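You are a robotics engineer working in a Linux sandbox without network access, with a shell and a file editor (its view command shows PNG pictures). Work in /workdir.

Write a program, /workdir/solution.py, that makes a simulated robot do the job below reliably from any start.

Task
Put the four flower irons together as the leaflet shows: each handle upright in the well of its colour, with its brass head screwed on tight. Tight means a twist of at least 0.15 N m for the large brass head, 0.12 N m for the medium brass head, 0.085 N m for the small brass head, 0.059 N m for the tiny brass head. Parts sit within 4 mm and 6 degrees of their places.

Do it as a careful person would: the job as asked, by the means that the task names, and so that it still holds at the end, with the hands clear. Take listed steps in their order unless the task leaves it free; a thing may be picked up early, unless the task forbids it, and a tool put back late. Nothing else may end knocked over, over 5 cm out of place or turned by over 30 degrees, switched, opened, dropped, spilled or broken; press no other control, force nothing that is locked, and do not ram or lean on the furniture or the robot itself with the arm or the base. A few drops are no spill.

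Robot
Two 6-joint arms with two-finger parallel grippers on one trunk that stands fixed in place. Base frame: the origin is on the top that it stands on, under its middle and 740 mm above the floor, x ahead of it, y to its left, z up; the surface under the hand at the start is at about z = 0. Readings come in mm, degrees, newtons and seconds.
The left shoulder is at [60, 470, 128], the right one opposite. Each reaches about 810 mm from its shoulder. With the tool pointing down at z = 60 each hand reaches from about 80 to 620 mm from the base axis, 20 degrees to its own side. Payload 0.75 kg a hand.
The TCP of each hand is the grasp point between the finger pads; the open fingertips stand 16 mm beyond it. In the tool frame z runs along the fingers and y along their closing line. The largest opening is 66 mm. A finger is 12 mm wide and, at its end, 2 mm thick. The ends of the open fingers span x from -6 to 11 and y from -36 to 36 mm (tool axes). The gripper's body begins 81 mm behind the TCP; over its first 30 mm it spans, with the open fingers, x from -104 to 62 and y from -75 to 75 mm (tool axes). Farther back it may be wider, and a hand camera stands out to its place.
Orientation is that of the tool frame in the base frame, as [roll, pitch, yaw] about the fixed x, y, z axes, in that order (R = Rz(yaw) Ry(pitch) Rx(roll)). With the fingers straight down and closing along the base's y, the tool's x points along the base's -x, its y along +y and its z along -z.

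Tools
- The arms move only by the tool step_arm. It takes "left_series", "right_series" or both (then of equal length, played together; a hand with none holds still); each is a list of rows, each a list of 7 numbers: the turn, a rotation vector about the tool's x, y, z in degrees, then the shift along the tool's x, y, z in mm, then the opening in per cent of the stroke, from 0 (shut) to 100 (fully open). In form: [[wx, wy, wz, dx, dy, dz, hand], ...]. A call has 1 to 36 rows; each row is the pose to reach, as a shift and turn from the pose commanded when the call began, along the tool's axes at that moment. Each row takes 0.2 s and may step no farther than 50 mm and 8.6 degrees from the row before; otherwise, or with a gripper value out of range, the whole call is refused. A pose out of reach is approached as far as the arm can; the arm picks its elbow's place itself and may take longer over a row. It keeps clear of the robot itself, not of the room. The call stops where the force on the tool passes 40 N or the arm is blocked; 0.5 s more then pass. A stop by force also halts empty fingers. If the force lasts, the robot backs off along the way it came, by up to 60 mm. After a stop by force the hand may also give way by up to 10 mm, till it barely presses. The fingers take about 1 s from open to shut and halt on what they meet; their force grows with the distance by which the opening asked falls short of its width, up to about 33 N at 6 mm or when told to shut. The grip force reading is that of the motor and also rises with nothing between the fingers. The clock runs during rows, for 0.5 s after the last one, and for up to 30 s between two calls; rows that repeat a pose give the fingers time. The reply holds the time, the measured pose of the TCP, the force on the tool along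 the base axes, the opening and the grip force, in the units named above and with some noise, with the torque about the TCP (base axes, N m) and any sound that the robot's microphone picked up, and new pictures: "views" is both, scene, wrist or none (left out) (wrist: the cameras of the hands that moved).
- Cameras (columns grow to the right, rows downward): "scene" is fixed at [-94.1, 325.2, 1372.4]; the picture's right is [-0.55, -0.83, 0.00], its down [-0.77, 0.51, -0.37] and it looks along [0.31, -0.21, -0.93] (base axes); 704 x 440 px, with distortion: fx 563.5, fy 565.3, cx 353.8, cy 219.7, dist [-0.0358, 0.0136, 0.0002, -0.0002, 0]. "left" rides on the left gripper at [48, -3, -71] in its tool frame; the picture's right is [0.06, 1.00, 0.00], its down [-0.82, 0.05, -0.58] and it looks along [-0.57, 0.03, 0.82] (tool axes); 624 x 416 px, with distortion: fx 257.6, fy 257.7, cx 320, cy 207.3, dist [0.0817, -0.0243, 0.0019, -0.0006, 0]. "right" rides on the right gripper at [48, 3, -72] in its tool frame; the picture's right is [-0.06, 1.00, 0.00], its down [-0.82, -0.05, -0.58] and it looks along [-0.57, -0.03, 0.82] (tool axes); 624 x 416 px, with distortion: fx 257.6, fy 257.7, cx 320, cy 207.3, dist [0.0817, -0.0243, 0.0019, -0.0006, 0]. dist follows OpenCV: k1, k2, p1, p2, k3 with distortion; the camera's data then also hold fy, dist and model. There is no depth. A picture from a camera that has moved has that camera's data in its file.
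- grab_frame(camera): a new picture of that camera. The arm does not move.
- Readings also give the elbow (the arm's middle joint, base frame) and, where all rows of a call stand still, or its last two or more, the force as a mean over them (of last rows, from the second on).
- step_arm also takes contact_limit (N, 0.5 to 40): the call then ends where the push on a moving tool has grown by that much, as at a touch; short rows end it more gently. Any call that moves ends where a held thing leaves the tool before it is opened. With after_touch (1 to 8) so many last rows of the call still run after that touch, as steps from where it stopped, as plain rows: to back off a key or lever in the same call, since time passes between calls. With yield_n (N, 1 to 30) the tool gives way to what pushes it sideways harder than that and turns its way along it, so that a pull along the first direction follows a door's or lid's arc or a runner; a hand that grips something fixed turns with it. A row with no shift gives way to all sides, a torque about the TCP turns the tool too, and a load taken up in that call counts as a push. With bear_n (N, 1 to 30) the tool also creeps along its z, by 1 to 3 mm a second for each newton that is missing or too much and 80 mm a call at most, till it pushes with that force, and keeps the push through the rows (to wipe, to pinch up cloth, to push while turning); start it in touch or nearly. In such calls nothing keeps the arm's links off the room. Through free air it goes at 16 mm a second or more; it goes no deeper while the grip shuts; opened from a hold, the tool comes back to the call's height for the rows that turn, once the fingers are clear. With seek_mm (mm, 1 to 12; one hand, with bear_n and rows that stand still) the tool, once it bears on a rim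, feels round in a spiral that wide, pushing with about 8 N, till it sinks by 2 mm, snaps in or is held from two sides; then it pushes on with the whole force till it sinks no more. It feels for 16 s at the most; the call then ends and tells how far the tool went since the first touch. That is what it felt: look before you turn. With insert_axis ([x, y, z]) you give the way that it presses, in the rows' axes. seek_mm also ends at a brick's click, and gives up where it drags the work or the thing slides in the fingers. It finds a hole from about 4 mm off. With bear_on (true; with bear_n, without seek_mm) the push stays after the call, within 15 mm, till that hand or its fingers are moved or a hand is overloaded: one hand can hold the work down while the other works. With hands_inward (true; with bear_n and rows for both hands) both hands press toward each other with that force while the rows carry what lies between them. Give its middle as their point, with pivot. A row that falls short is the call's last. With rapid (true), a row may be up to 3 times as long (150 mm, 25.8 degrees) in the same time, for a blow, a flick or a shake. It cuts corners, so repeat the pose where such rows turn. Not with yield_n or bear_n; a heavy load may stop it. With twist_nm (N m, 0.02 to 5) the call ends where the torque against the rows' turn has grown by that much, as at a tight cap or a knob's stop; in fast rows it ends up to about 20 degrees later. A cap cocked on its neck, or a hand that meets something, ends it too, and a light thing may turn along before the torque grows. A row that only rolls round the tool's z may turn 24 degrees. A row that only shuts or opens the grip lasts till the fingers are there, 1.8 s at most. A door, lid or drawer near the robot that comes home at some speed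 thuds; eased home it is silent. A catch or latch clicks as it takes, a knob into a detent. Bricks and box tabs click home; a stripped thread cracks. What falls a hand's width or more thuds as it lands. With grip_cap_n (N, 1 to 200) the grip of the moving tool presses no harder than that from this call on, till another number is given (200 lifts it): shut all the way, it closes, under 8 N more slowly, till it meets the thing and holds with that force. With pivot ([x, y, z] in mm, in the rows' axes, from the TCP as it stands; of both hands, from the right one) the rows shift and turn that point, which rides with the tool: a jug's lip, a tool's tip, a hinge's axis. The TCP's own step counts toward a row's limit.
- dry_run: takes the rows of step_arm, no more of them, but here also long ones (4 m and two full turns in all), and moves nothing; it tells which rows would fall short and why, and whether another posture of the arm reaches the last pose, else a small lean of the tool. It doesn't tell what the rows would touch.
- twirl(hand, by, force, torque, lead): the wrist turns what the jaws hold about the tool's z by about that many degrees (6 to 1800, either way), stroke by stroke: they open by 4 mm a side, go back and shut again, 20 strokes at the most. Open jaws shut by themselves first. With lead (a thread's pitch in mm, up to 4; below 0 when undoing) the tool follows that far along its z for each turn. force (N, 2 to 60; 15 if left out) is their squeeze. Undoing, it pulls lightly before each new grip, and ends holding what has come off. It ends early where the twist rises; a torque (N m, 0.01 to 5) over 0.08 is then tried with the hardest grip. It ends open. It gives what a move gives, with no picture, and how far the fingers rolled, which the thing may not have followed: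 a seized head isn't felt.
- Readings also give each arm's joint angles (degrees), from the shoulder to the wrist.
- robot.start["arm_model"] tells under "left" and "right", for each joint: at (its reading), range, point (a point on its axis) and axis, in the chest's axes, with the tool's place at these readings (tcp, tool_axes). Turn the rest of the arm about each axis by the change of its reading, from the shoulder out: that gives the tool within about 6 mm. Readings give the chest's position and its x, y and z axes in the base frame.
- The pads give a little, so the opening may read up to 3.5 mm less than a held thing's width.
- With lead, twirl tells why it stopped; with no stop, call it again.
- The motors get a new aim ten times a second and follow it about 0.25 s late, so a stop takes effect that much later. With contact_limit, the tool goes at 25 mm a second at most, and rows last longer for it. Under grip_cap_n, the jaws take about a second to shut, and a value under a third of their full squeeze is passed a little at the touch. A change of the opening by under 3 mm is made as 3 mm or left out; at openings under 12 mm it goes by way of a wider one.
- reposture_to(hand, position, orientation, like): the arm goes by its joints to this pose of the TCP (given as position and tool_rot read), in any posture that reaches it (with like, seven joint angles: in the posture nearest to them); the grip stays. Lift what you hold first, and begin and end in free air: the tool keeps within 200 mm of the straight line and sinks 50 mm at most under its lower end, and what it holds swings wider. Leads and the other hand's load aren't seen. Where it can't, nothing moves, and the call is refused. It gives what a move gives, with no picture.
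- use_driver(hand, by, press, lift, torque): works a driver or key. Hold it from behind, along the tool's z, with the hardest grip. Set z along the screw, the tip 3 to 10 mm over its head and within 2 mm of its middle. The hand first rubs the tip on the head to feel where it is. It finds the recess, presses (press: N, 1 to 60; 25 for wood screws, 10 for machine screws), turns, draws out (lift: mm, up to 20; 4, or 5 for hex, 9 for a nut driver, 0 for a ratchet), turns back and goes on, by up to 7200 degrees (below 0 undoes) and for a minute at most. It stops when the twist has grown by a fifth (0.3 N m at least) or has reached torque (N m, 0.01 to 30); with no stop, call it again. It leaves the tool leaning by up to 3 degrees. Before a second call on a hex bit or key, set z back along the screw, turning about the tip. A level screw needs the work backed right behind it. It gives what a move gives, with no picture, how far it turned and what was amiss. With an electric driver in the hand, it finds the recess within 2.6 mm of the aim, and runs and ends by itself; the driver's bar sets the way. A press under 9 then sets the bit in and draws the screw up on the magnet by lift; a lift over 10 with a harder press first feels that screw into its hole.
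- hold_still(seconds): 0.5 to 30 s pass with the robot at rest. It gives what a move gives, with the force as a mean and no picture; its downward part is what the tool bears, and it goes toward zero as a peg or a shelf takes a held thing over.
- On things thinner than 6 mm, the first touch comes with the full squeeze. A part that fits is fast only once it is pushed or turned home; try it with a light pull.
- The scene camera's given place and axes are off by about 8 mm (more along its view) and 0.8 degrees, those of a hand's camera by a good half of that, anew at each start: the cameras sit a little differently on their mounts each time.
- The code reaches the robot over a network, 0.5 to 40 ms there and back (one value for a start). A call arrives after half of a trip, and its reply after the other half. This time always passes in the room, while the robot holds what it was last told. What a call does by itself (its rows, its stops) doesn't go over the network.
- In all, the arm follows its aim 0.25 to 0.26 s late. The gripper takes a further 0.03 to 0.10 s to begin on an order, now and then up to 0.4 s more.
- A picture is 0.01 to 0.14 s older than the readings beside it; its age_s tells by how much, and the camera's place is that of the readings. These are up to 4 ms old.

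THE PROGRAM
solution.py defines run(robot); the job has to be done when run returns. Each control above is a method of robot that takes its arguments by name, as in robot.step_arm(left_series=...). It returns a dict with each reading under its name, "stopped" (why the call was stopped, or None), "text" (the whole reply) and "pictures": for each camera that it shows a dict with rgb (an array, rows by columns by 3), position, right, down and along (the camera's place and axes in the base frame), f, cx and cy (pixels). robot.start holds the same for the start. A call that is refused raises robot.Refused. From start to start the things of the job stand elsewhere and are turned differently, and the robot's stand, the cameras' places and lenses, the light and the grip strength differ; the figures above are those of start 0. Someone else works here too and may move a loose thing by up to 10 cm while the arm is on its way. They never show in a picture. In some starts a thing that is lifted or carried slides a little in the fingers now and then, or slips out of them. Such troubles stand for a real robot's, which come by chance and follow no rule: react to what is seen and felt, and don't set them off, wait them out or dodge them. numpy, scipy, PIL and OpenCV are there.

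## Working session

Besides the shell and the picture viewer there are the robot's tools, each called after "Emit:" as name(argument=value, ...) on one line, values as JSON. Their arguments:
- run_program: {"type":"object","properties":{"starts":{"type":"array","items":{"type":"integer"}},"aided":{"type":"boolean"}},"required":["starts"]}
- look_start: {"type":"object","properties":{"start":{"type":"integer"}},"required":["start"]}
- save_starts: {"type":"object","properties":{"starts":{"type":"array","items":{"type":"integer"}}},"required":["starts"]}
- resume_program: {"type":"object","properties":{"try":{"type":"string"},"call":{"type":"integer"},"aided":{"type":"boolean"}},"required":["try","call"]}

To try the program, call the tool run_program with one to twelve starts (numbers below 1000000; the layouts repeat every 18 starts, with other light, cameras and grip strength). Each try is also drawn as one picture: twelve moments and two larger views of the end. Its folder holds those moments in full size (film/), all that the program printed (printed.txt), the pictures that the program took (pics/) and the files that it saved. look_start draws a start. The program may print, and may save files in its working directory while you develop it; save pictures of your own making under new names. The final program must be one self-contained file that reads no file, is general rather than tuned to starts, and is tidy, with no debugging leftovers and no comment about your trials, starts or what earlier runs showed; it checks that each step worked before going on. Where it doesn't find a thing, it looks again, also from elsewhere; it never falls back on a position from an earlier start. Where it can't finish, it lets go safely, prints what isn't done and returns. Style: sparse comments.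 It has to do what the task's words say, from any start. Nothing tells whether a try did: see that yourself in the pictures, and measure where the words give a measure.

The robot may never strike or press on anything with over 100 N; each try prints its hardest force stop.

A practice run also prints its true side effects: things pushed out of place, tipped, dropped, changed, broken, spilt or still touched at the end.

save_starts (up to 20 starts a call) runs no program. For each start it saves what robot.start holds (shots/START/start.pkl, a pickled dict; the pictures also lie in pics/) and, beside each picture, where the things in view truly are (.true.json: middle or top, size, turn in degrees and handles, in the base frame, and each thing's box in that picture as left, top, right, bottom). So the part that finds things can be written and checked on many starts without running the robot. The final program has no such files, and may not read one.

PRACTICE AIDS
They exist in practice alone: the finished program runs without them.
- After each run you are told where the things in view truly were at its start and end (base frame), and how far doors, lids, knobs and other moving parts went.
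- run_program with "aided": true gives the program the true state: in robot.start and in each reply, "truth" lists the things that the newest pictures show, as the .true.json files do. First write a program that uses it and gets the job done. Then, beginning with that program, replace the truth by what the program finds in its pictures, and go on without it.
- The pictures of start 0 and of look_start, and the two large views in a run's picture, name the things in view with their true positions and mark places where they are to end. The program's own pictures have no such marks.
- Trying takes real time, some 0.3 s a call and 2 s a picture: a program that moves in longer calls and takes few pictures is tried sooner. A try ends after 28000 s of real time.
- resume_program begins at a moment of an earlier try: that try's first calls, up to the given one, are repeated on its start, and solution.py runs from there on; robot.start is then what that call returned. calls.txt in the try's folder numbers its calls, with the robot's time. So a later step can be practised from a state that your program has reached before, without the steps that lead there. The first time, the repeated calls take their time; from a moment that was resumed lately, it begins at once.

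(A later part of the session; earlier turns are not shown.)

```bash
cd /workdir && wc -l solution.py && grep -c DBG solution.py; python3 -c "import ast;ast.parse(open('solution.py').read());print('ok')"; grep -n "open(\|imwrite\|\.save(\|truth\|pickle" solution.py | head; md5sum solution.py; free -m; ls
```

```text
2162 solution.py
0
ok
5386a69a11e56c2896830f657103e138  solution.py
               total        used        free      shared  buff/cache   available
Mem:            3984         343        3686          13         156        3641
Swap:              0           0           0
__pycache__
dev
pics
runs
shots
solution.py
src
start0
```

Emit:
run_program(starts=[3006,3007,3008,3009,3010,3011,3012,3013,3014])

```text
start 3006: the program ran to its end; ended at 1020 s after 710 calls; force stops 0; side effects: none; picture: runs/048_start3006/film.png
truly, at the start (base frame, mm): red iron handle middle [411.0, 320.0, 22.0], turned -64.0 degrees; green iron handle middle [359.0, 428.0, 22.0], turned -64.0 degrees; blue iron handle middle [437.0, 266.0, 22.0], turned -64.0 degrees; yellow iron handle middle [385.0, 374.0, 22.0], turned -64.0 degrees; large brass head middle [412.0, -74.0, 13.0], turned 155.0 degrees; medium brass head middle [416.0, -367.0, 10.0], turned 67.0 degrees; small brass head middle [407.0, -187.0, 8.0], turned -17.0 degrees; tiny brass head middle [237.0, -330.0, 45.0], turned -100.0 degrees; handle rest middle [398.0, 347.0, 7.0], turned -64.0 degrees; drilled block middle [242.0, -300.0, 21.0], turned -100.0 degrees; leaflet middle [627.0, 37.0, 133.0], turned -89.0 degrees
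truly, at the end (base frame, mm): red iron handle middle [334.0, 119.0, 76.0], turned 134.0 degrees; green iron handle middle [333.0, 52.0, 76.0], turned -63.0 degrees; blue iron handle middle [333.0, -13.0, 76.0], turned -73.0 degrees; yellow iron handle middle [333.0, -79.0, 76.0], turned -85.0 degrees; large brass head middle [334.0, 119.0, 182.0], turned -61.0 degrees; medium brass head middle [334.0, 52.0, 177.0], turned -51.0 degrees; small brass head middle [333.0, -13.0, 174.0], turned -66.0 degrees; tiny brass head middle [333.0, -79.0, 171.0], turned -139.0 degrees; drilled block middle [242.0, -300.0, 21.0], turned -100.0 degrees; handle rest middle [397.0, 348.0, 7.0], turned -64.0 degrees
The large head is on the red handle, tightened with 0.24 N m.
The medium head is on the green handle, tightened with 0.23 N m.
The small head is on the blue handle, tightened with 0.21 N m.
The tiny head is on the yellow handle, tightened with 0.13 N m.

start 3007: the program ran to its end; ended at 1054 s after 723 calls; force stops 0; side effects: none; picture: runs/048_start3007/film.png
truly, at the start (base frame, mm): red iron handle middle [245.0, 294.0, 22.0], turned -89.0 degrees; green iron handle middle [242.0, 414.0, 22.0], turned -89.0 degrees; blue iron handle middle [247.0, 234.0, 22.0], turned -89.0 degrees; yellow iron handle middle [244.0, 354.0, 22.0], turned -89.0 degrees; large brass head middle [427.0, -277.0, 13.0], turned 77.0 degrees; medium brass head middle [259.0, -232.0, 10.0], turned 46.0 degrees; small brass head middle [404.0, -12.0, 8.0], turned 61.0 degrees; tiny brass head middle [358.0, -325.0, 45.0], turned -90.0 degrees; drilled block middle [358.0, -295.0, 21.0], turned -90.0 degrees; leaflet middle [604.0, -52.0, 133.0], turned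 -90.0 degrees; handle rest middle [245.0, 324.0, 7.0], turned -89.0 degrees
truly, at the end (base frame, mm): red iron handle middle [333.0, 119.0, 76.0], turned 145.0 degrees; green iron handle middle [332.0, 52.0, 76.0], turned -83.0 degrees; blue iron handle middle [332.0, -13.0, 76.0], turned -96.0 degrees; yellow iron handle middle [333.0, -80.0, 76.0], turned -81.0 degrees; large brass head middle [333.0, 119.0, 182.0], turned -27.0 degrees; medium brass head middle [332.0, 52.0, 177.0], turned -68.0 degrees; small brass head middle [332.0, -13.0, 174.0], turned -43.0 degrees; tiny brass head middle [333.0, -80.0, 171.0], turned -115.0 degrees; handle rest middle [245.0, 324.0, 7.0], turned -89.0 degrees; drilled block middle [357.0, -295.0, 21.0], turned -90.0 degrees
The large head is on the red handle, tightened with 0.20 N m.
The medium head is on the green handle, tightened with 0.20 N m.
The small head is on the blue handle, tightened with 0.14 N m.
The tiny head is on the yellow handle, tightened with 0.10 N m.

start 3008: the program ran to its end; ended at 994 s after 697 calls; force stops 0; side effects: none; picture: runs/048_start3008/film.png
truly, at the start (base frame, mm): red iron handle middle [263.0, 228.0, 22.0], turned -88.0 degrees; green iron handle middle [259.0, 348.0, 22.0], turned -88.0 degrees; blue iron handle middle [265.0, 168.0, 22.0], turned -88.0 degrees; yellow iron handle middle [261.0, 288.0, 22.0], turned -88.0 degrees; large brass head middle [392.0, -46.0, 13.0], turned 137.0 degrees; medium brass head middle [357.0, -310.0, 10.0], turned 113.0 degrees; small brass head middle [234.0, -10.0, 8.0], turned -81.0 degrees; tiny brass head middle [198.0, -333.0, 45.0], turned -77.0 degrees; handle rest middle [262.0, 258.0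, 7.0], turned -88.0 degrees; leaflet middle [564.0, -44.0, 133.0], turned -89.0 degrees; drilled block middle [191.0, -303.0, 21.0], turned -77.0 degrees
truly, at the end (base frame, mm): red iron handle middle [283.0, 69.0, 76.0], turned 145.0 degrees; green iron handle middle [283.0, 3.0, 76.0], turned -94.0 degrees; blue iron handle middle [282.0, -63.0, 76.0], turned -66.0 degrees; yellow iron handle middle [283.0, -129.0, 76.0], turned -86.0 degrees; large brass head middle [283.0, 69.0, 182.0], turned -48.0 degrees; medium brass head middle [283.0, 3.0, 177.0], turned -48.0 degrees; small brass head middle [282.0, -62.0, 174.0], turned -153.0 degrees; tiny brass head middle [283.0, -129.0, 171.0], turned -18.0 degrees; drilled block middle [191.0, -304.0, 21.0], turned -77.0 degrees; handle rest middle [262.0, 258.0, 7.0], turned -88.0 degrees
The large head is on the red handle, tightened with 0.27 N m.
The medium head is on the green handle, tightened with 0.21 N m.
The small head is on the blue handle, tightened with 0.21 N m.
The tiny head is on the yellow handle, tightened with 0.14 N m.

start 3009: the program ran to its end; ended at 1012 s after 710 calls; force stops 0; side effects: none; picture: runs/048_start3009/film.png
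truly, at the start (base frame, mm): red iron handle middle [381.0, 222.0, 22.0], turned -75.0 degrees; green iron handle middle [349.0, 338.0, 22.0], turned -75.0 degrees; blue iron handle middle [397.0, 164.0, 22.0], turned -75.0 degrees; yellow iron handle middle [365.0, 280.0, 22.0], turned -75.0 degrees; large brass head middle [96.0, -295.0, 13.0], turned -144.0 degrees; medium brass head middle [493.0, -351.0, 10.0], turned 108.0 degrees; small brass head middle [202.0, -9.0, 8.0], turned -98.0 degrees; tiny brass head middle [327.0, -379.0, 45.0], turned -86.0 degrees; handle rest middle [373.0, 251.0, 7.0], turned -75.0 degrees; leaflet middle [587.0, -30.0, 133.0], turned -90.0 degrees; drilled block middle [325.0, -349.0, 21.0], turned -86.0 degrees
truly, at the end (base frame, mm): red iron handle middle [284.0, 69.0, 76.0], turned -85.0 degrees; green iron handle middle [282.0, 3.0, 76.0], turned -101.0 degrees; blue iron handle middle [284.0, -63.0, 76.0], turned -74.0 degrees; yellow iron handle middle [283.0, -129.0, 76.0], turned -92.0 degrees; large brass head middle [284.0, 69.0, 182.0], turned -30.0 degrees; medium brass head middle [282.0, 3.0, 177.0], turned -57.0 degrees; small brass head middle [283.0, -64.0, 174.0], turned -179.0 degrees; tiny brass head middle [282.0, -129.0, 171.0], turned -29.0 degrees; drilled block middle [324.0, -349.0, 21.0], turned -86.0 degrees; handle rest middle [373.0, 251.0, 7.0], turned -75.0 degrees
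The large head is on the red handle, tightened with 0.21 N m.
The medium head is on the green handle, tightened with 0.27 N m.
The small head is on the blue handle, tightened with 0.18 N m.
The tiny head is on the yellow handle, tightened with 0.11 N m.

start 3010: the program ran to its end; ended at 1057 s after 764 calls; force stops 0; side effects: none; picture: runs/048_start3010/film.png
truly, at the start (base frame, mm): red iron handle middle [254.0, 272.0, 22.0], turned -62.0 degrees; green iron handle middle [197.0, 377.0, 22.0], turned -62.0 degrees; blue iron handle middle [283.0, 219.0, 22.0], turned -62.0 degrees; yellow iron handle middle [226.0, 324.0, 22.0], turned -62.0 degrees; large brass head middle [252.0, -434.0, 13.0], turned -156.0 degrees; medium brass head middle [420.0, -273.0, 10.0], turned -59.0 degrees; small brass head middle [392.0, -430.0, 8.0], turned 69.0 degrees; tiny brass head middle [292.0, -254.0, 45.0], turned -73.0 degrees; drilled block middle [283.0, -225.0, 21.0], turned -73.0 degrees; leaflet middle [598.0, 121.0, 133.0], turned -86.0 degrees; handle rest middle [240.0, 298.0, 7.0], turned -62.0 degrees; grey stock box middle [648.0, -430.0, 29.0], turned -88.0 degrees
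truly, at the end (base frame, mm): red iron handle middle [332.0, 119.0, 76.0], turned 154.0 degrees; green iron handle middle [333.0, 53.0, 76.0], turned -70.0 degrees; blue iron handle middle [333.0, -13.0, 76.0], turned -97.0 degrees; yellow iron handle middle [333.0, -79.0, 76.0], turned -79.0 degrees; large brass head middle [332.0, 119.0, 182.0], turned -82.0 degrees; medium brass head middle [332.0, 54.0, 177.0], turned -48.0 degrees; small brass head middle [333.0, -13.0, 174.0], turned -55.0 degrees; tiny brass head middle [333.0, -80.0, 171.0], turned -101.0 degrees; handle rest middle [240.0, 298.0, 7.0], turned -62.0 degrees; drilled block middle [283.0, -225.0, 21.0], turned -73.0 degrees
The large head is on the red handle, tightened with 0.20 N m.
The medium head is on the green handle, tightened with 0.24 N m.
The small head is on the blue handle, tightened with 0.15 N m.
The tiny head is on the yellow handle, tightened with 0.11 N m.

start 3011: the program ran to its end; ended at 980 s after 697 calls; force stops 0; side effects: none; picture: runs/048_start3011/film.png
truly, at the start (base frame, mm): red iron handle middle [258.0, 255.0, 22.0], turned -74.0 degrees; green iron handle middle [225.0, 370.0, 22.0], turned -74.0 degrees; blue iron handle middle [275.0, 197.0, 22.0], turned -74.0 degrees; yellow iron handle middle [242.0, 312.0, 22.0], turned -74.0 degrees; large brass head middle [367.0, -159.0, 13.0], turned -60.0 degrees; medium brass head middle [521.0, -330.0, 10.0], turned 142.0 degrees; small brass head middle [303.0, -287.0, 8.0], turned -99.0 degrees; tiny brass head middle [189.0, -302.0, 45.0], turned -55.0 degrees; leaflet middle [545.0, 75.0, 133.0], turned -93.0 degrees; drilled block middle [172.0, -278.0, 21.0],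 turned -55.0 degrees; handle rest middle [250.0, 284.0, 7.0], turned -74.0 degrees
truly, at the end (base frame, mm): red iron handle middle [283.0, 69.0, 76.0], turned 146.0 degrees; green iron handle middle [283.0, 2.0, 76.0], turned -97.0 degrees; blue iron handle middle [283.0, -63.0, 76.0], turned -71.0 degrees; yellow iron handle middle [283.0, -129.0, 76.0], turned -91.0 degrees; large brass head middle [284.0, 68.0, 182.0], turned -75.0 degrees; medium brass head middle [283.0, 2.0, 177.0], turned -67.0 degrees; small brass head middle [283.0, -63.0, 174.0], turned -60.0 degrees; tiny brass head middle [283.0, -129.0, 171.0], turned -41.0 degrees; drilled block middle [172.0, -278.0, 21.0], turned -55.0 degrees; handle rest middle [249.0, 285.0, 7.0], turned -74.0 degrees; cream rose middle [162.0, 805.0, 71.0], turned -180.0 degrees
The large head is on the red handle, tightened with 0.26 N m.
The medium head is on the green handle, tightened with 0.23 N m.
The small head is on the blue handle, tightened with 0.23 N m.
The tiny head is on the yellow handle, tightened with 0.15 N m.

start 3012: the program ran to its end; ended at 1035 s after 683 calls; force stops 0; side effects: none; picture: runs/048_start3012/film.png
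truly, at the start (base frame, mm): red iron handle middle [289.0, 367.0, 22.0], turned -103.0 degrees; green iron handle middle [316.0, 484.0, 22.0], turned -103.0 degrees; blue iron handle middle [276.0, 308.0, 22.0], turned -103.0 degrees; yellow iron handle middle [303.0, 425.0, 22.0], turned -103.0 degrees; large brass head middle [331.0, -358.0, 13.0], turned -114.0 degrees; medium brass head middle [479.0, -160.0, 10.0], turned -156.0 degrees; small brass head middle [386.0, 120.0, 8.0], turned -119.0 degrees; tiny brass head middle [223.0, -275.0, 45.0], turned -80.0 degrees; grey stock box middle [598.0, -380.0, 29.0], turned -88.0 degrees; handle rest middle [296.0, 396.0, 7.0], turned -103.0 degrees; leaflet middle [551.0, 141.0, 133.0], turned -98.0 degrees; black stock box middle [578.0, -698.0, 29.0], turned -93.0 degrees; drilled block middle [217.0, -245.0, 21.0], turned -80.0 degrees
truly, at the end (base frame, mm): red iron handle middle [283.0, 169.0, 76.0], turned 145.0 degrees; green iron handle middle [283.0, 102.0, 76.0], turned -71.0 degrees; blue iron handle middle [284.0, 37.0, 76.0], turned -96.0 degrees; yellow iron handle middle [283.0, -29.0, 76.0], turned -66.0 degrees; large brass head middle [282.0, 169.0, 182.0], turned -61.0 degrees; medium brass head middle [283.0, 102.0, 177.0], turned -57.0 degrees; small brass head middle [284.0, 37.0, 174.0], turned -5.0 degrees; tiny brass head middle [284.0, -28.0, 171.0], turned -111.0 degrees; handle rest middle [296.0, 396.0, 7.0], turned -103.0 degrees; drilled block middle [217.0, -245.0, 21.0], turned -80.0 degrees
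The large head is on the red handle, tightened with 0.24 N m.
The medium head is on the green handle, tightened with 0.24 N m.
The small head is on the blue handle, tightened with 0.16 N m.
The tiny head is on the yellow handle, tightened with 0.13 N m.

start 3013: the program ran to its end; ended at 1027 s after 688 calls; force stops 0; side effects: none; picture: runs/048_start3013/film.png
truly, at the start (base frame, mm): red iron handle middle [339.0, 237.0, 22.0], turned -88.0 degrees; green iron handle middle [334.0, 357.0, 22.0], turned -88.0 degrees; blue iron handle middle [341.0, 177.0, 22.0], turned -88.0 degrees; yellow iron handle middle [336.0, 297.0, 22.0], turned -88.0 degrees; large brass head middle [320.0, -18.0, 13.0], turned -97.0 degrees; medium brass head middle [54.0, -300.0, 10.0], turned 107.0 degrees; small brass head middle [173.0, -68.0, 8.0], turned 63.0 degrees; tiny brass head middle [331.0, -351.0, 45.0], turned -62.0 degrees; handle rest middle [338.0, 267.0, 7.0], turned -88.0 degrees; leaflet middle [537.0, -30.0, 133.0], turned -90.0 degrees; drilled block middle [317.0, -324.0, 21.0], turned -62.0 degrees
truly, at the end (base frame, mm): red iron handle middle [234.0, 69.0, 76.0], turned -86.0 degrees; green iron handle middle [232.0, 3.0, 76.0], turned -51.0 degrees; blue iron handle middle [232.0, -63.0, 76.0], turned 165.0 degrees; yellow iron handle middle [234.0, -130.0, 76.0], turned -102.0 degrees; large brass head middle [234.0, 69.0, 182.0], turned -55.0 degrees; medium brass head middle [233.0, 3.0, 177.0], turned -85.0 degrees; small brass head middle [232.0, -63.0, 174.0], turned -66.0 degrees; tiny brass head middle [234.0, -130.0, 171.0], turned -31.0 degrees; drilled block middle [316.0, -324.0, 21.0], turned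 -62.0 degrees; handle rest middle [338.0, 265.0, 7.0], turned -88.0 degrees; cream rose middle [112.0, 805.0, 71.0], turned 180.0 degrees
The large head is on the red handle, tightened with 0.20 N m.
The medium head is on the green handle, tightened with 0.21 N m.
The small head is on the blue handle, tightened with 0.14 N m.
The tiny head is on the yellow handle, tightened with 0.13 N m.

start 3014: the program ran to its end; ended at 1117 s after 781 calls; force stops 0; side effects: none; picture: runs/048_start3014/film.png
truly, at the start (base frame, mm): red iron handle middle [293.0, 258.0, 22.0], turned -73.0 degrees; green iron handle middle [257.0, 373.0, 22.0], turned -73.0 degrees; blue iron handle middle [310.0, 201.0, 22.0], turned -73.0 degrees; yellow iron handle middle [275.0, 315.0, 22.0], turned -73.0 degrees; large brass head middle [370.0, -36.0, 13.0], turned 38.0 degrees; medium brass head middle [352.0, -148.0, 10.0], turned -143.0 degrees; small brass head middle [450.0, -411.0, 8.0], turned -11.0 degrees; tiny brass head middle [254.0, -350.0, 45.0], turned -57.0 degrees; leaflet middle [552.0, 45.0, 133.0], turned -98.0 degrees; handle rest middle [284.0, 287.0, 7.0], turned -73.0 degrees; drilled block middle [237.0, -325.0, 21.0], turned -57.0 degrees
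truly, at the end (base frame, mm): red iron handle middle [284.0, 69.0, 76.0], turned 104.0 degrees; green iron handle middle [283.0, 3.0, 76.0], turned -87.0 degrees; blue iron handle middle [283.0, -64.0, 76.0], turned -74.0 degrees; yellow iron handle middle [283.0, -129.0, 76.0], turned -87.0 degrees; large brass head middle [284.0, 69.0, 182.0], turned -41.0 degrees; medium brass head middle [283.0, 3.0, 177.0], turned -46.0 degrees; small brass head middle [283.0, -64.0, 174.0], turned -92.0 degrees; tiny brass head middle [283.0, -128.0, 171.0], turned -20.0 degrees; drilled block middle [236.0, -324.0, 21.0], turned -57.0 degrees; handle rest middle [283.0, 289.0, 7.0], turned -73.0 degrees; cream rose middle [162.0, 805.0, 71.0], turned 180.0 degrees
Trouble: the red handle has slipped out of the fingers
The large head is on the red handle, tightened with 0.34 N m.
The medium head is on the green handle, tightened with 0.20 N m.
The small head is on the blue handle, tightened with 0.19 N m.
The tiny head is on the yellow handle, tightened with 0.11 N m.
```

```bash
cd /workdir && md5sum solution.py && ls runs | tail -12 && for d in runs/048_*; do echo "== $d"; cat $d/printed.txt | tail -8; done
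```

```text
5386a69a11e56c2896830f657103e138  solution.py
047_start2032
047_start2033
047_start2034
048_start3006
048_start3007
048_start3008
048_start3009
048_start3010
048_start3011
048_start3012
048_start3013
048_start3014
== runs/048_start3006
The large head is on the red handle, tightened with 0.24 N m.
The medium head is on the green handle, tightened with 0.23 N m.
The small head is on the blue handle, tightened with 0.21 N m.
The tiny head is on the yellow handle, tightened with 0.13 N m.
== runs/048_start3007
The large head is on the red handle, tightened with 0.20 N m.
The medium head is on the green handle, tightened with 0.20 N m.
The small head is on the blue handle, tightened with 0.14 N m.
The tiny head is on the yellow handle, tightened with 0.10 N m.
== runs/048_start3008
The large head is on the red handle, tightened with 0.27 N m.
The medium head is on the green handle, tightened with 0.21 N m.
The small head is on the blue handle, tightened with 0.21 N m.
The tiny head is on the yellow handle, tightened with 0.14 N m.
== runs/048_start3009
The large head is on the red handle, tightened with 0.21 N m.
The medium head is on the green handle, tightened with 0.27 N m.
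The small head is on the blue handle, tightened with 0.18 N m.
The tiny head is on the yellow handle, tightened with 0.11 N m.
== runs/048_start3010
The large head is on the red handle, tightened with 0.20 N m.
The medium head is on the green handle, tightened with 0.24 N m.
The small head is on the blue handle, tightened with 0.15 N m.
The tiny head is on the yellow handle, tightened with 0.11 N m.
== runs/048_start3011
The large head is on the red handle, tightened with 0.26 N m.
The medium head is on the green handle, tightened with 0.23 N m.
The small head is on the blue handle, tightened with 0.23 N m.
The tiny head is on the yellow handle, tightened with 0.15 N m.
== runs/048_start3012
The large head is on the red handle, tightened with 0.24 N m.
The medium head is on the green handle, tightened with 0.24 N m.
The small head is on the blue handle, tightened with 0.16 N m.
The tiny head is on the yellow handle, tightened with 0.13 N m.
== runs/048_start3013
The large head is on the red handle, tightened with 0.20 N m.
The medium head is on the green handle, tightened with 0.21 N m.
The small head is on the blue handle, tightened with 0.14 N m.
The tiny head is on the yellow handle, tightened with 0.13 N m.
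== runs/048_start3014
Trouble: the red handle has slipped out of the fingers
The large head is on the red handle, tightened with 0.34 N m.
The medium head is on the green handle, tightened with 0.20 N m.
The small head is on the blue handle, tightened with 0.19 N m.
The tiny head is on the yellow handle, tightened with 0.11 N m.
```

View /workdir/runs/048_start3014/film.png

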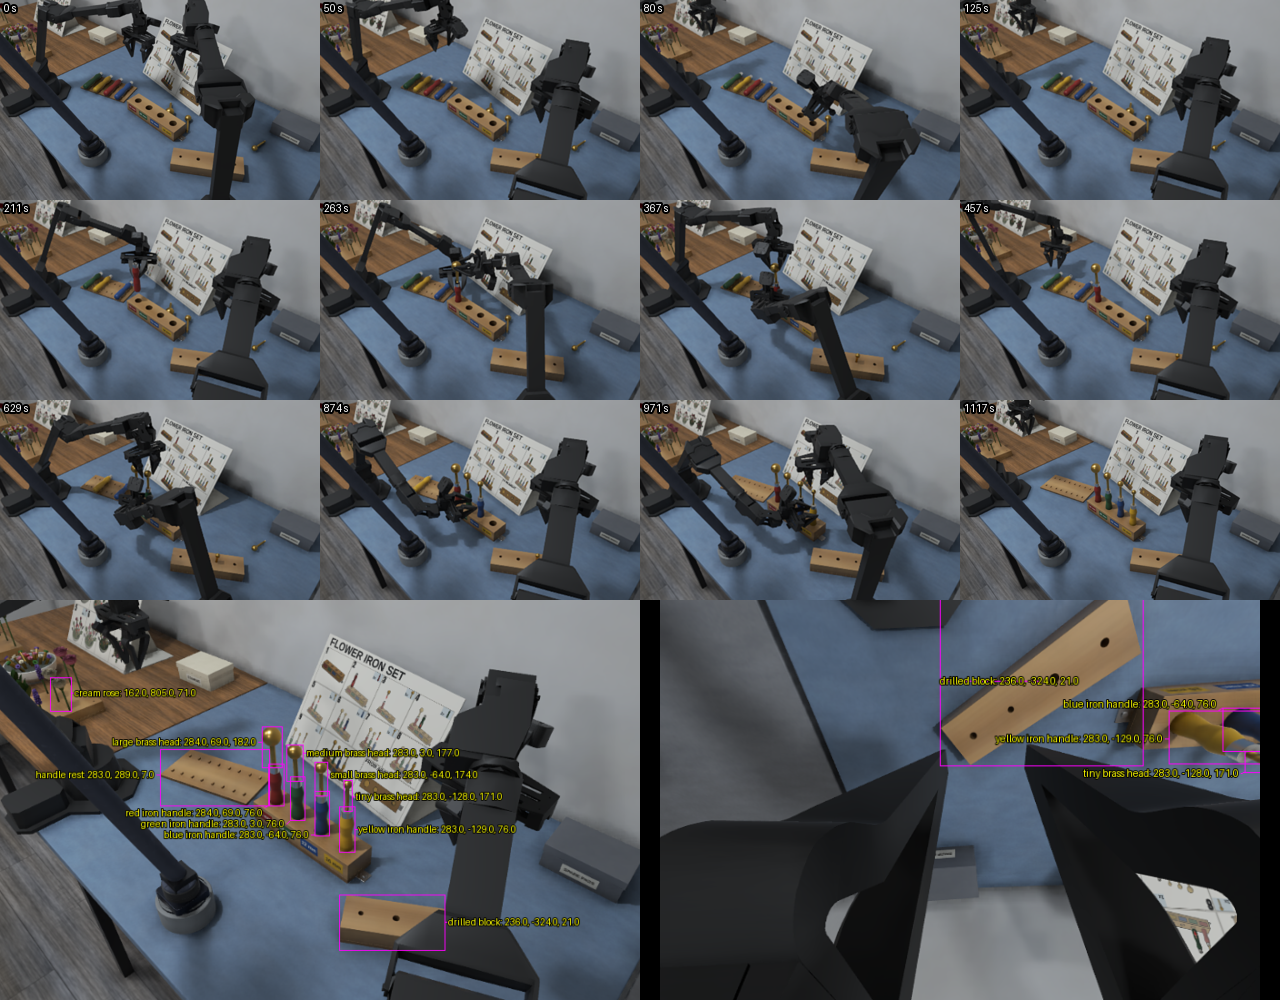

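Emit:
run_program(starts=[3015,3016,3017,3018,3019,3020,3021,3022,3023])

```text
start 3015: the program ran to its end; ended at 1161 s after 786 calls; force stops 0; side effects: none; picture: runs/049_start3015/film.png
truly, at the start (base frame, mm): red iron handle middle [331.0, 378.0, 22.0], turned -83.0 degrees; green iron handle middle [315.0, 497.0, 22.0], turned -83.0 degrees; blue iron handle middle [338.0, 318.0, 22.0], turned -83.0 degrees; yellow iron handle middle [323.0, 437.0, 22.0], turned -83.0 degrees; large brass head middle [369.0, 113.0, 13.0], turned -152.0 degrees; medium brass head middle [444.0, -293.0, 10.0], turned -81.0 degrees; small brass head middle [105.0, -332.0, 8.0], turned -121.0 degrees; tiny brass head middle [300.0, -277.0, 45.0], turned -90.0 degrees; handle rest middle [327.0, 408.0, 7.0], turned -83.0 degrees; grey stock box middle [598.0, -380.0, 29.0], turned -88.0 degrees; drilled block middle [300.0, -247.0, 21.0], turned -90.0 degrees; black stock box middle [578.0, -698.0, 29.0], turned -93.0 degrees; leaflet middle [499.0, 36.0, 133.0], turned -85.0 degrees
truly, at the end (base frame, mm): red iron handle middle [283.0, 169.0, 76.0], turned -66.0 degrees; green iron handle middle [283.0, 102.0, 76.0], turned -75.0 degrees; blue iron handle middle [282.0, 37.0, 76.0], turned -82.0 degrees; yellow iron handle middle [284.0, -28.0, 76.0], turned -78.0 degrees; large brass head middle [283.0, 169.0, 182.0], turned -16.0 degrees; medium brass head middle [284.0, 102.0, 177.0], turned -73.0 degrees; small brass head middle [282.0, 37.0, 174.0], turned -42.0 degrees; tiny brass head middle [284.0, -28.0, 171.0], turned -124.0 degrees; handle rest middle [327.0, 408.0, 7.0], turned -83.0 degrees; drilled block middle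 [300.0, -247.0, 21.0], turned -90.0 degrees
Trouble: the small head has shifted in the fingers
Trouble: the yellow handle has slipped out of the fingers
The large head is on the red handle, tightened with 0.22 N m.
The medium head is on the green handle, tightened with 0.23 N m.
The small head is on the blue handle, tightened with 0.18 N m.
The tiny head is on the yellow handle, tightened with 0.15 N m.

start 3016: the program ran to its end; ended at 1026 s after 711 calls; force stops 0; side effects: none; picture: runs/049_start3016/film.png
truly, at the start (base frame, mm): red iron handle middle [338.0, 350.0, 22.0], turned -60.0 degrees; green iron handle middle [278.0, 455.0, 22.0], turned -60.0 degrees; blue iron handle middle [367.0, 298.0, 22.0], turned -60.0 degrees; yellow iron handle middle [308.0, 403.0, 22.0], turned -60.0 degrees; large brass head middle [447.0, -467.0, 13.0], turned 176.0 degrees; medium brass head middle [465.0, -367.0, 10.0], turned 43.0 degrees; small brass head middle [271.0, -375.0, 8.0], turned 55.0 degrees; tiny brass head middle [358.0, -325.0, 45.0], turned -90.0 degrees; drilled block middle [358.0, -295.0, 21.0], turned -90.0 degrees; leaflet middle [539.0, -45.0, 133.0], turned -85.0 degrees; handle rest middle [323.0, 377.0, 7.0], turned -60.0 degrees
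truly, at the end (base frame, mm): red iron handle middle [333.0, 119.0, 76.0], turned -62.0 degrees; green iron handle middle [332.0, 53.0, 76.0], turned -63.0 degrees; blue iron handle middle [333.0, -12.0, 76.0], turned -66.0 degrees; yellow iron handle middle [333.0, -79.0, 76.0], turned -82.0 degrees; large brass head middle [334.0, 119.0, 182.0], turned -43.0 degrees; medium brass head middle [332.0, 52.0, 177.0], turned -41.0 degrees; small brass head middle [333.0, -12.0, 174.0], turned -71.0 degrees; tiny brass head middle [333.0, -79.0, 171.0], turned -117.0 degrees; handle rest middle [323.0, 377.0, 7.0], turned -60.0 degrees; drilled block middle [358.0, -295.0, 21.0], turned -90.0 degrees
The large head is on the red handle, tightened with 0.23 N m.
The medium head is on the green handle, tightened with 0.23 N m.
The small head is on the blue handle, tightened with 0.18 N m.
The tiny head is on the yellow handle, tightened with 0.13 N m.

start 3017: the program ran to its end; ended at 1035 s after 725 calls; force stops 0; side effects: none; picture: runs/049_start3017/film.png
truly, at the start (base frame, mm): red iron handle middle [304.0, 322.0, 22.0], turned -103.0 degrees; green iron handle middle [331.0, 439.0, 22.0], turned -103.0 degrees; blue iron handle middle [291.0, 263.0, 22.0], turned -103.0 degrees; yellow iron handle middle [317.0, 380.0, 22.0], turned -103.0 degrees; large brass head middle [482.0, -260.0, 13.0], turned 82.0 degrees; medium brass head middle [331.0, -137.0, 10.0], turned 169.0 degrees; small brass head middle [182.0, -335.0, 8.0], turned -42.0 degrees; tiny brass head middle [358.0, -325.0, 45.0], turned -90.0 degrees; drilled block middle [358.0, -295.0, 21.0], turned -90.0 degrees; handle rest middle [311.0, 351.0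, 7.0], turned -103.0 degrees; leaflet middle [625.0, 85.0, 133.0], turned -92.0 degrees
truly, at the end (base frame, mm): red iron handle middle [333.0, 119.0, 76.0], turned 146.0 degrees; green iron handle middle [333.0, 52.0, 76.0], turned -64.0 degrees; blue iron handle middle [333.0, -13.0, 76.0], turned -67.0 degrees; yellow iron handle middle [334.0, -79.0, 76.0], turned -82.0 degrees; large brass head middle [333.0, 120.0, 182.0], turned -54.0 degrees; medium brass head middle [333.0, 52.0, 177.0], turned -47.0 degrees; small brass head middle [332.0, -13.0, 174.0], turned -62.0 degrees; tiny brass head middle [334.0, -79.0, 171.0], turned -119.0 degrees; handle rest middle [311.0, 351.0, 7.0], turned -103.0 degrees; drilled block middle [358.0, -295.0, 21.0], turned -90.0 degrees
The large head is on the red handle, tightened with 0.29 N m.
The medium head is on the green handle, tightened with 0.25 N m.
The small head is on the blue handle, tightened with 0.23 N m.
The tiny head is on the yellow handle, tightened with 0.14 N m.

start 3018: the program ran to its end; ended at 1039 s after 722 calls; force stops 0; side effects: none; picture: runs/049_start3018/film.png
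truly, at the start (base frame, mm): red iron handle middle [336.0, 343.0, 22.0], turned -58.0 degrees; green iron handle middle [273.0, 445.0, 22.0], turned -58.0 degrees; blue iron handle middle [368.0, 292.0, 22.0], turned -58.0 degrees; yellow iron handle middle [305.0, 394.0, 22.0], turned -58.0 degrees; large brass head middle [157.0, -141.0, 13.0], turned -30.0 degrees; medium brass head middle [312.0, -305.0, 10.0], turned 164.0 degrees; small brass head middle [429.0, 41.0, 8.0], turned -141.0 degrees; tiny brass head middle [426.0, -238.0, 45.0], turned -89.0 degrees; drilled block middle [426.0, -208.0, 21.0], turned -89.0 degrees; leaflet middle [610.0, 7.0, 133.0], turned -89.0 degrees; handle rest middle [320.0, 369.0, 7.0], turned -58.0 degrees
truly, at the end (base frame, mm): red iron handle middle [333.0, 119.0, 76.0], turned 154.0 degrees; green iron handle middle [333.0, 53.0, 76.0], turned -84.0 degrees; blue iron handle middle [334.0, -13.0, 76.0], turned -66.0 degrees; yellow iron handle middle [334.0, -79.0, 76.0], turned -77.0 degrees; large brass head middle [332.0, 119.0, 182.0], turned -68.0 degrees; medium brass head middle [333.0, 53.0, 177.0], turned -46.0 degrees; small brass head middle [334.0, -13.0, 174.0], turned -166.0 degrees; tiny brass head middle [334.0, -79.0, 171.0], turned -22.0 degrees; handle rest middle [319.0, 370.0, 7.0], turned -58.0 degrees; drilled block middle [425.0, -208.0, 21.0], turned -89.0 degrees
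Trouble: the red handle has slipped out of the fingers
The large head is on the red handle, tightened with 0.23 N m.
The medium head is on the green handle, tightened with 0.25 N m.
The small head is on the blue handle, tightened with 0.19 N m.
The tiny head is on the yellow handle, tightened with 0.12 N m.

start 3019: the program ran to its end; ended at 1032 s after 738 calls; force stops 0; side effects: none; picture: runs/049_start3019/film.png
truly, at the start (base frame, mm): red iron handle middle [281.0, 286.0, 22.0], turned -95.0 degrees; green iron handle middle [291.0, 405.0, 22.0], turned -95.0 degrees; blue iron handle middle [276.0, 226.0, 22.0], turned -95.0 degrees; yellow iron handle middle [286.0, 345.0, 22.0], turned -95.0 degrees; large brass head middle [264.0, -103.0, 13.0], turned -95.0 degrees; small brass head middle [203.0, -200.0, 8.0], turned 57.0 degrees; tiny brass head middle [446.0, -397.0, 45.0], turned -68.0 degrees; leaflet middle [587.0, -4.0, 133.0], turned -101.0 degrees; handle rest middle [284.0, 315.0, 7.0], turned -95.0 degrees; drilled block middle [435.0, -369.0, 21.0], turned -68.0 degrees
truly, at the end (base frame, mm): red iron handle middle [333.0, 69.0, 76.0], turned 146.0 degrees; green iron handle middle [333.0, 3.0, 76.0], turned -60.0 degrees; blue iron handle middle [333.0, -64.0, 76.0], turned -74.0 degrees; yellow iron handle middle [333.0, -128.0, 76.0], turned -83.0 degrees; large brass head middle [333.0, 69.0, 182.0], turned 117.0 degrees; medium brass head middle [332.0, 3.0, 177.0], turned -72.0 degrees; small brass head middle [332.0, -64.0, 174.0], turned -83.0 degrees; tiny brass head middle [333.0, -128.0, 171.0], turned 10.0 degrees; handle rest middle [284.0, 315.0, 7.0], turned -95.0 degrees;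 drilled block middle [434.0, -369.0, 21.0], turned -69.0 degrees
The large head is on the red handle, tightened with 0.20 N m.
The medium head is on the green handle, tightened with 0.21 N m.
The small head is on the blue handle, tightened with 0.17 N m.
The tiny head is on the yellow handle, tightened with 0.15 N m.

start 3020: the program ran to its end; ended at 1055 s after 712 calls; force stops 0; side effects: none; picture: runs/049_start3020/film.png
truly, at the start (base frame, mm): red iron handle middle [295.0, 310.0, 22.0], turned -56.0 degrees; green iron handle middle [227.0, 409.0, 22.0], turned -56.0 degrees; blue iron handle middle [328.0, 261.0, 22.0], turned -56.0 degrees; yellow iron handle middle [261.0, 360.0, 22.0], turned -56.0 degrees; large brass head middle [340.0, -58.0, 13.0], turned 94.0 degrees; medium brass head middle [235.0, -175.0, 10.0], turned 81.0 degrees; small brass head middle [464.0, -451.0, 8.0], turned -121.0 degrees; tiny brass head middle [231.0, -403.0, 45.0], turned -57.0 degrees; leaflet middle [548.0, 66.0, 133.0], turned -90.0 degrees; handle rest middle [278.0, 335.0, 7.0], turned -56.0 degrees; drilled block middle [215.0, -378.0, 21.0], turned -57.0 degrees
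truly, at the end (base frame, mm): red iron handle middle [283.0, 68.0, 76.0], turned 146.0 degrees; green iron handle middle [282.0, 2.0, 76.0], turned -96.0 degrees; blue iron handle middle [282.0, -64.0, 76.0], turned -75.0 degrees; yellow iron handle middle [283.0, -128.0, 76.0], turned -90.0 degrees; large brass head middle [283.0, 68.0, 182.0], turned -34.0 degrees; medium brass head middle [282.0, 2.0, 177.0], turned -73.0 degrees; small brass head middle [282.0, -64.0, 174.0], turned -62.0 degrees; tiny brass head middle [283.0, -128.0, 171.0], turned -95.0 degrees; drilled block middle [215.0, -378.0, 21.0], turned -57.0 degrees; handle rest middle [277.0, 335.0, 7.0], turned -56.0 degrees
The large head is on the red handle, tightened with 0.25 N m.
The medium head is on the green handle, tightened with 0.22 N m.
The small head is on the blue handle, tightened with 0.18 N m.
The tiny head is on the yellow handle, tightened with 0.12 N m.

start 3021: the program ran to its end; ended at 1029 s after 695 calls; force stops 0; side effects: none; picture: runs/049_start3021/film.png
truly, at the start (base frame, mm): red iron handle middle [289.0, 356.0, 22.0], turned -115.0 degrees; green iron handle middle [341.0, 465.0, 22.0], turned -115.0 degrees; blue iron handle middle [264.0, 302.0, 22.0], turned -115.0 degrees; yellow iron handle middle [315.0, 410.0, 22.0], turned -115.0 degrees; large brass head middle [391.0, -268.0, 13.0], turned 84.0 degrees; medium brass head middle [356.0, -69.0, 10.0], turned -180.0 degrees; small brass head middle [275.0, -95.0, 8.0], turned -154.0 degrees; tiny brass head middle [239.0, -302.0, 45.0], turned -94.0 degrees; handle rest middle [302.0, 383.0, 7.0], turned -115.0 degrees; leaflet middle [529.0, 43.0, 133.0], turned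 -88.0 degrees; drilled block middle [241.0, -272.0, 21.0], turned -94.0 degrees
truly, at the end (base frame, mm): red iron handle middle [232.0, 169.0, 76.0], turned -65.0 degrees; green iron handle middle [233.0, 103.0, 76.0], turned -83.0 degrees; blue iron handle middle [233.0, 36.0, 76.0], turned -91.0 degrees; yellow iron handle middle [232.0, -29.0, 76.0], turned -103.0 degrees; large brass head middle [232.0, 169.0, 182.0], turned -48.0 degrees; medium brass head middle [233.0, 104.0, 177.0], turned -69.0 degrees; small brass head middle [232.0, 36.0, 174.0], turned -57.0 degrees; tiny brass head middle [232.0, -30.0, 171.0], turned -111.0 degrees; handle rest middle [302.0, 383.0, 7.0], turned -115.0 degrees; drilled block middle [241.0, -272.0, 21.0], turned -94.0 degrees; grey stock box middle [548.0, -380.0, 29.0], turned -88.0 degrees
The large head is on the red handle, tightened with 0.21 N m.
The medium head is on the green handle, tightened with 0.19 N m.
The small head is on the blue handle, tightened with 0.18 N m.
The tiny head is on the yellow handle, tightened with 0.12 N m.

start 3022: the program ran to its end; ended at 1037 s after 735 calls; force stops 0; side effects: none; picture: runs/049_start3022/film.png
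truly, at the start (base frame, mm): red iron handle middle [289.0, 249.0, 22.0], turned -103.0 degrees; green iron handle middle [315.0, 366.0, 22.0], turned -103.0 degrees; blue iron handle middle [275.0, 190.0, 22.0], turned -103.0 degrees; yellow iron handle middle [302.0, 307.0, 22.0], turned -103.0 degrees; large brass head middle [224.0, -37.0, 13.0], turned 79.0 degrees; medium brass head middle [408.0, -297.0, 10.0], turned 107.0 degrees; small brass head middle [197.0, -163.0, 8.0], turned 101.0 degrees; tiny brass head middle [308.0, -385.0, 45.0], turned -89.0 degrees; handle rest middle [295.0, 278.0, 7.0], turned -103.0 degrees; leaflet middle [577.0, 71.0, 133.0], turned -88.0 degrees; drilled block middle [308.0, -355.0, 21.0], turned -89.0 degrees
truly, at the end (base frame, mm): red iron handle middle [283.0, 69.0, 76.0], turned 146.0 degrees; green iron handle middle [283.0, 3.0, 76.0], turned -90.0 degrees; blue iron handle middle [284.0, -63.0, 76.0], turned -73.0 degrees; yellow iron handle middle [284.0, -129.0, 76.0], turned -90.0 degrees; large brass head middle [284.0, 69.0, 182.0], turned -69.0 degrees; medium brass head middle [284.0, 3.0, 177.0], turned -46.0 degrees; small brass head middle [284.0, -63.0, 174.0], turned -55.0 degrees; tiny brass head middle [284.0, -129.0, 171.0], turned -27.0 degrees; drilled block middle [307.0, -356.0, 21.0], turned -89.0 degrees; handle rest middle [295.0, 278.0, 7.0], turned -103.0 degrees
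The large head is on the red handle, tightened with 0.26 N m.
The medium head is on the green handle, tightened with 0.21 N m.
The small head is on the blue handle, tightened with 0.14 N m.
The tiny head is on the yellow handle, tightened with 0.11 N m.

start 3023: the program ran to its end; ended at 1125 s after 767 calls; force stops 0; side effects: none; picture: runs/049_start3023/film.png
truly, at the start (base frame, mm): red iron handle middle [360.0, 333.0, 22.0], turned -69.0 degrees; green iron handle middle [317.0, 444.0, 22.0], turned -69.0 degrees; blue iron handle middle [382.0, 277.0, 22.0], turned -69.0 degrees; yellow iron handle middle [338.0, 389.0, 22.0], turned -69.0 degrees; large brass head middle [280.0, -341.0, 13.0], turned 61.0 degrees; medium brass head middle [233.0, -194.0, 10.0], turned 155.0 degrees; small brass head middle [326.0, -69.0, 45.0], turned -158.0 degrees; tiny brass head middle [447.0, -280.0, 45.0], turned -66.0 degrees; handle rest middle [349.0, 361.0, 7.0], turned -69.0 degrees; drilled block middle [435.0, -253.0, 21.0], turned -66.0 degrees; leaflet middle [637.0, 20.0, 133.0], turned -90.0 degrees
truly, at the end (base frame, mm): red iron handle middle [333.0, 119.0, 76.0], turned -37.0 degrees; green iron handle middle [333.0, 53.0, 76.0], turned -73.0 degrees; blue iron handle middle [332.0, -12.0, 76.0], turned -100.0 degrees; yellow iron handle middle [334.0, -80.0, 76.0], turned -75.0 degrees; large brass head middle [332.0, 119.0, 182.0], turned -93.0 degrees; medium brass head middle [333.0, 53.0, 177.0], turned -49.0 degrees; small brass head middle [332.0, -12.0, 174.0], turned 133.0 degrees; tiny brass head middle [334.0, -80.0, 171.0], turned -86.0 degrees; handle rest middle [349.0, 361.0, 7.0], turned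 -69.0 degrees; drilled block middle [434.0, -253.0, 21.0], turned -66.0 degrees
Trouble: the red handle has slipped out of the fingers
Trouble: the red handle has slipped out of the fingers
Trouble: the large head has slipped out of the fingers
Trouble: the yellow handle has slipped out of the fingers
The large head is on the red handle, tightened with 0.21 N m.
The medium head is on the green handle, tightened with 0.19 N m.
The small head is on the blue handle, tightened with 0.26 N m.
The tiny head is on the yellow handle, tightened with 0.10 N m.
```

```bash
cd /workdir && md5sum solution.py && for d in runs/048_* runs/049_*; do echo "== $d: $(grep -v 'tightened with' $d/printed.txt | tr '\n' '|')"; done; cat runs/048_*/printed.txt runs/049_*/printed.txt | grep 'tightened with' | awk '{k=$2; v=$(NF-2); n[k]++; if(!(k in lo)||v<lo[k])lo[k]=v; if(v>hi[k])hi[k]=v} END{for(k in n)print k,n[k],lo[k],hi[k]}'
```

```text
5386a69a11e56c2896830f657103e138  solution.py
== runs/048_start3006: 
== runs/048_start3007: 
== runs/048_start3008: 
== runs/048_start3009: 
== runs/048_start3010: 
== runs/048_start3011: 
== runs/048_start3012: 
== runs/048_start3013: 
== runs/048_start3014: Trouble: the red handle has slipped out of the fingers|
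== runs/049_start3015: Trouble: the small head has shifted in the fingers|Trouble: the yellow handle has slipped out of the fingers|
== runs/049_start3016: 
== runs/049_start3017: 
== runs/049_start3018: Trouble: the red handle has slipped out of the fingers|
== runs/049_start3019: 
== runs/049_start3020: 
== runs/049_start3021: 
== runs/049_start3022: 
== runs/049_start3023: Trouble: the red handle has slipped out of the fingers|Trouble: the red handle has slipped out of the fingers|Trouble: the large head has slipped out of the fingers|Trouble: the yellow handle has slipped out of the fingers|
small 18 0.14 0.26
tiny 18 0.10 0.15
large 18 0.20 0.34
medium 18 0.19 0.27
```

View /workdir/runs/049_start3023/film.png

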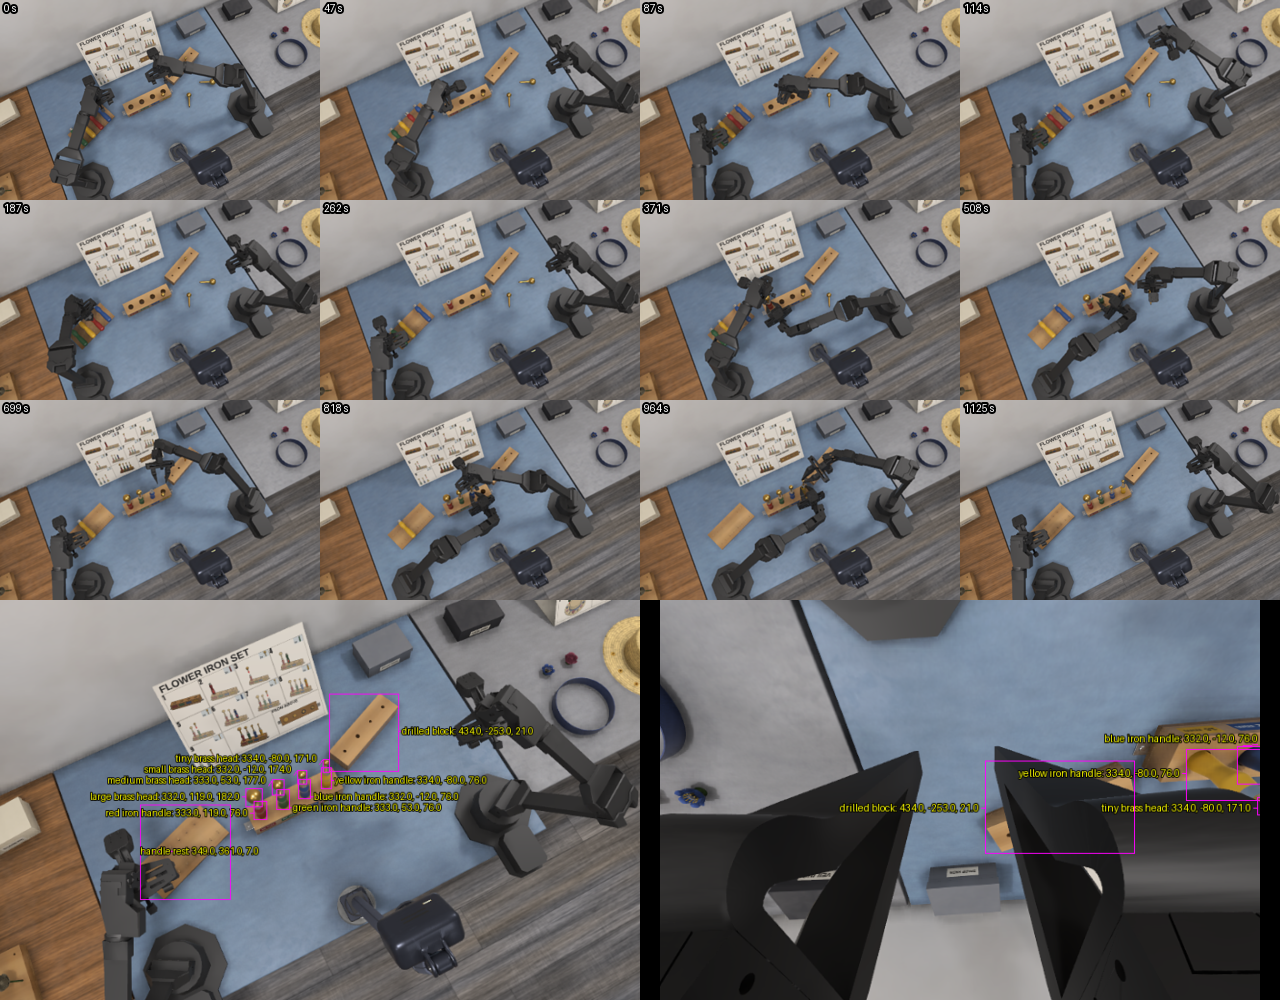

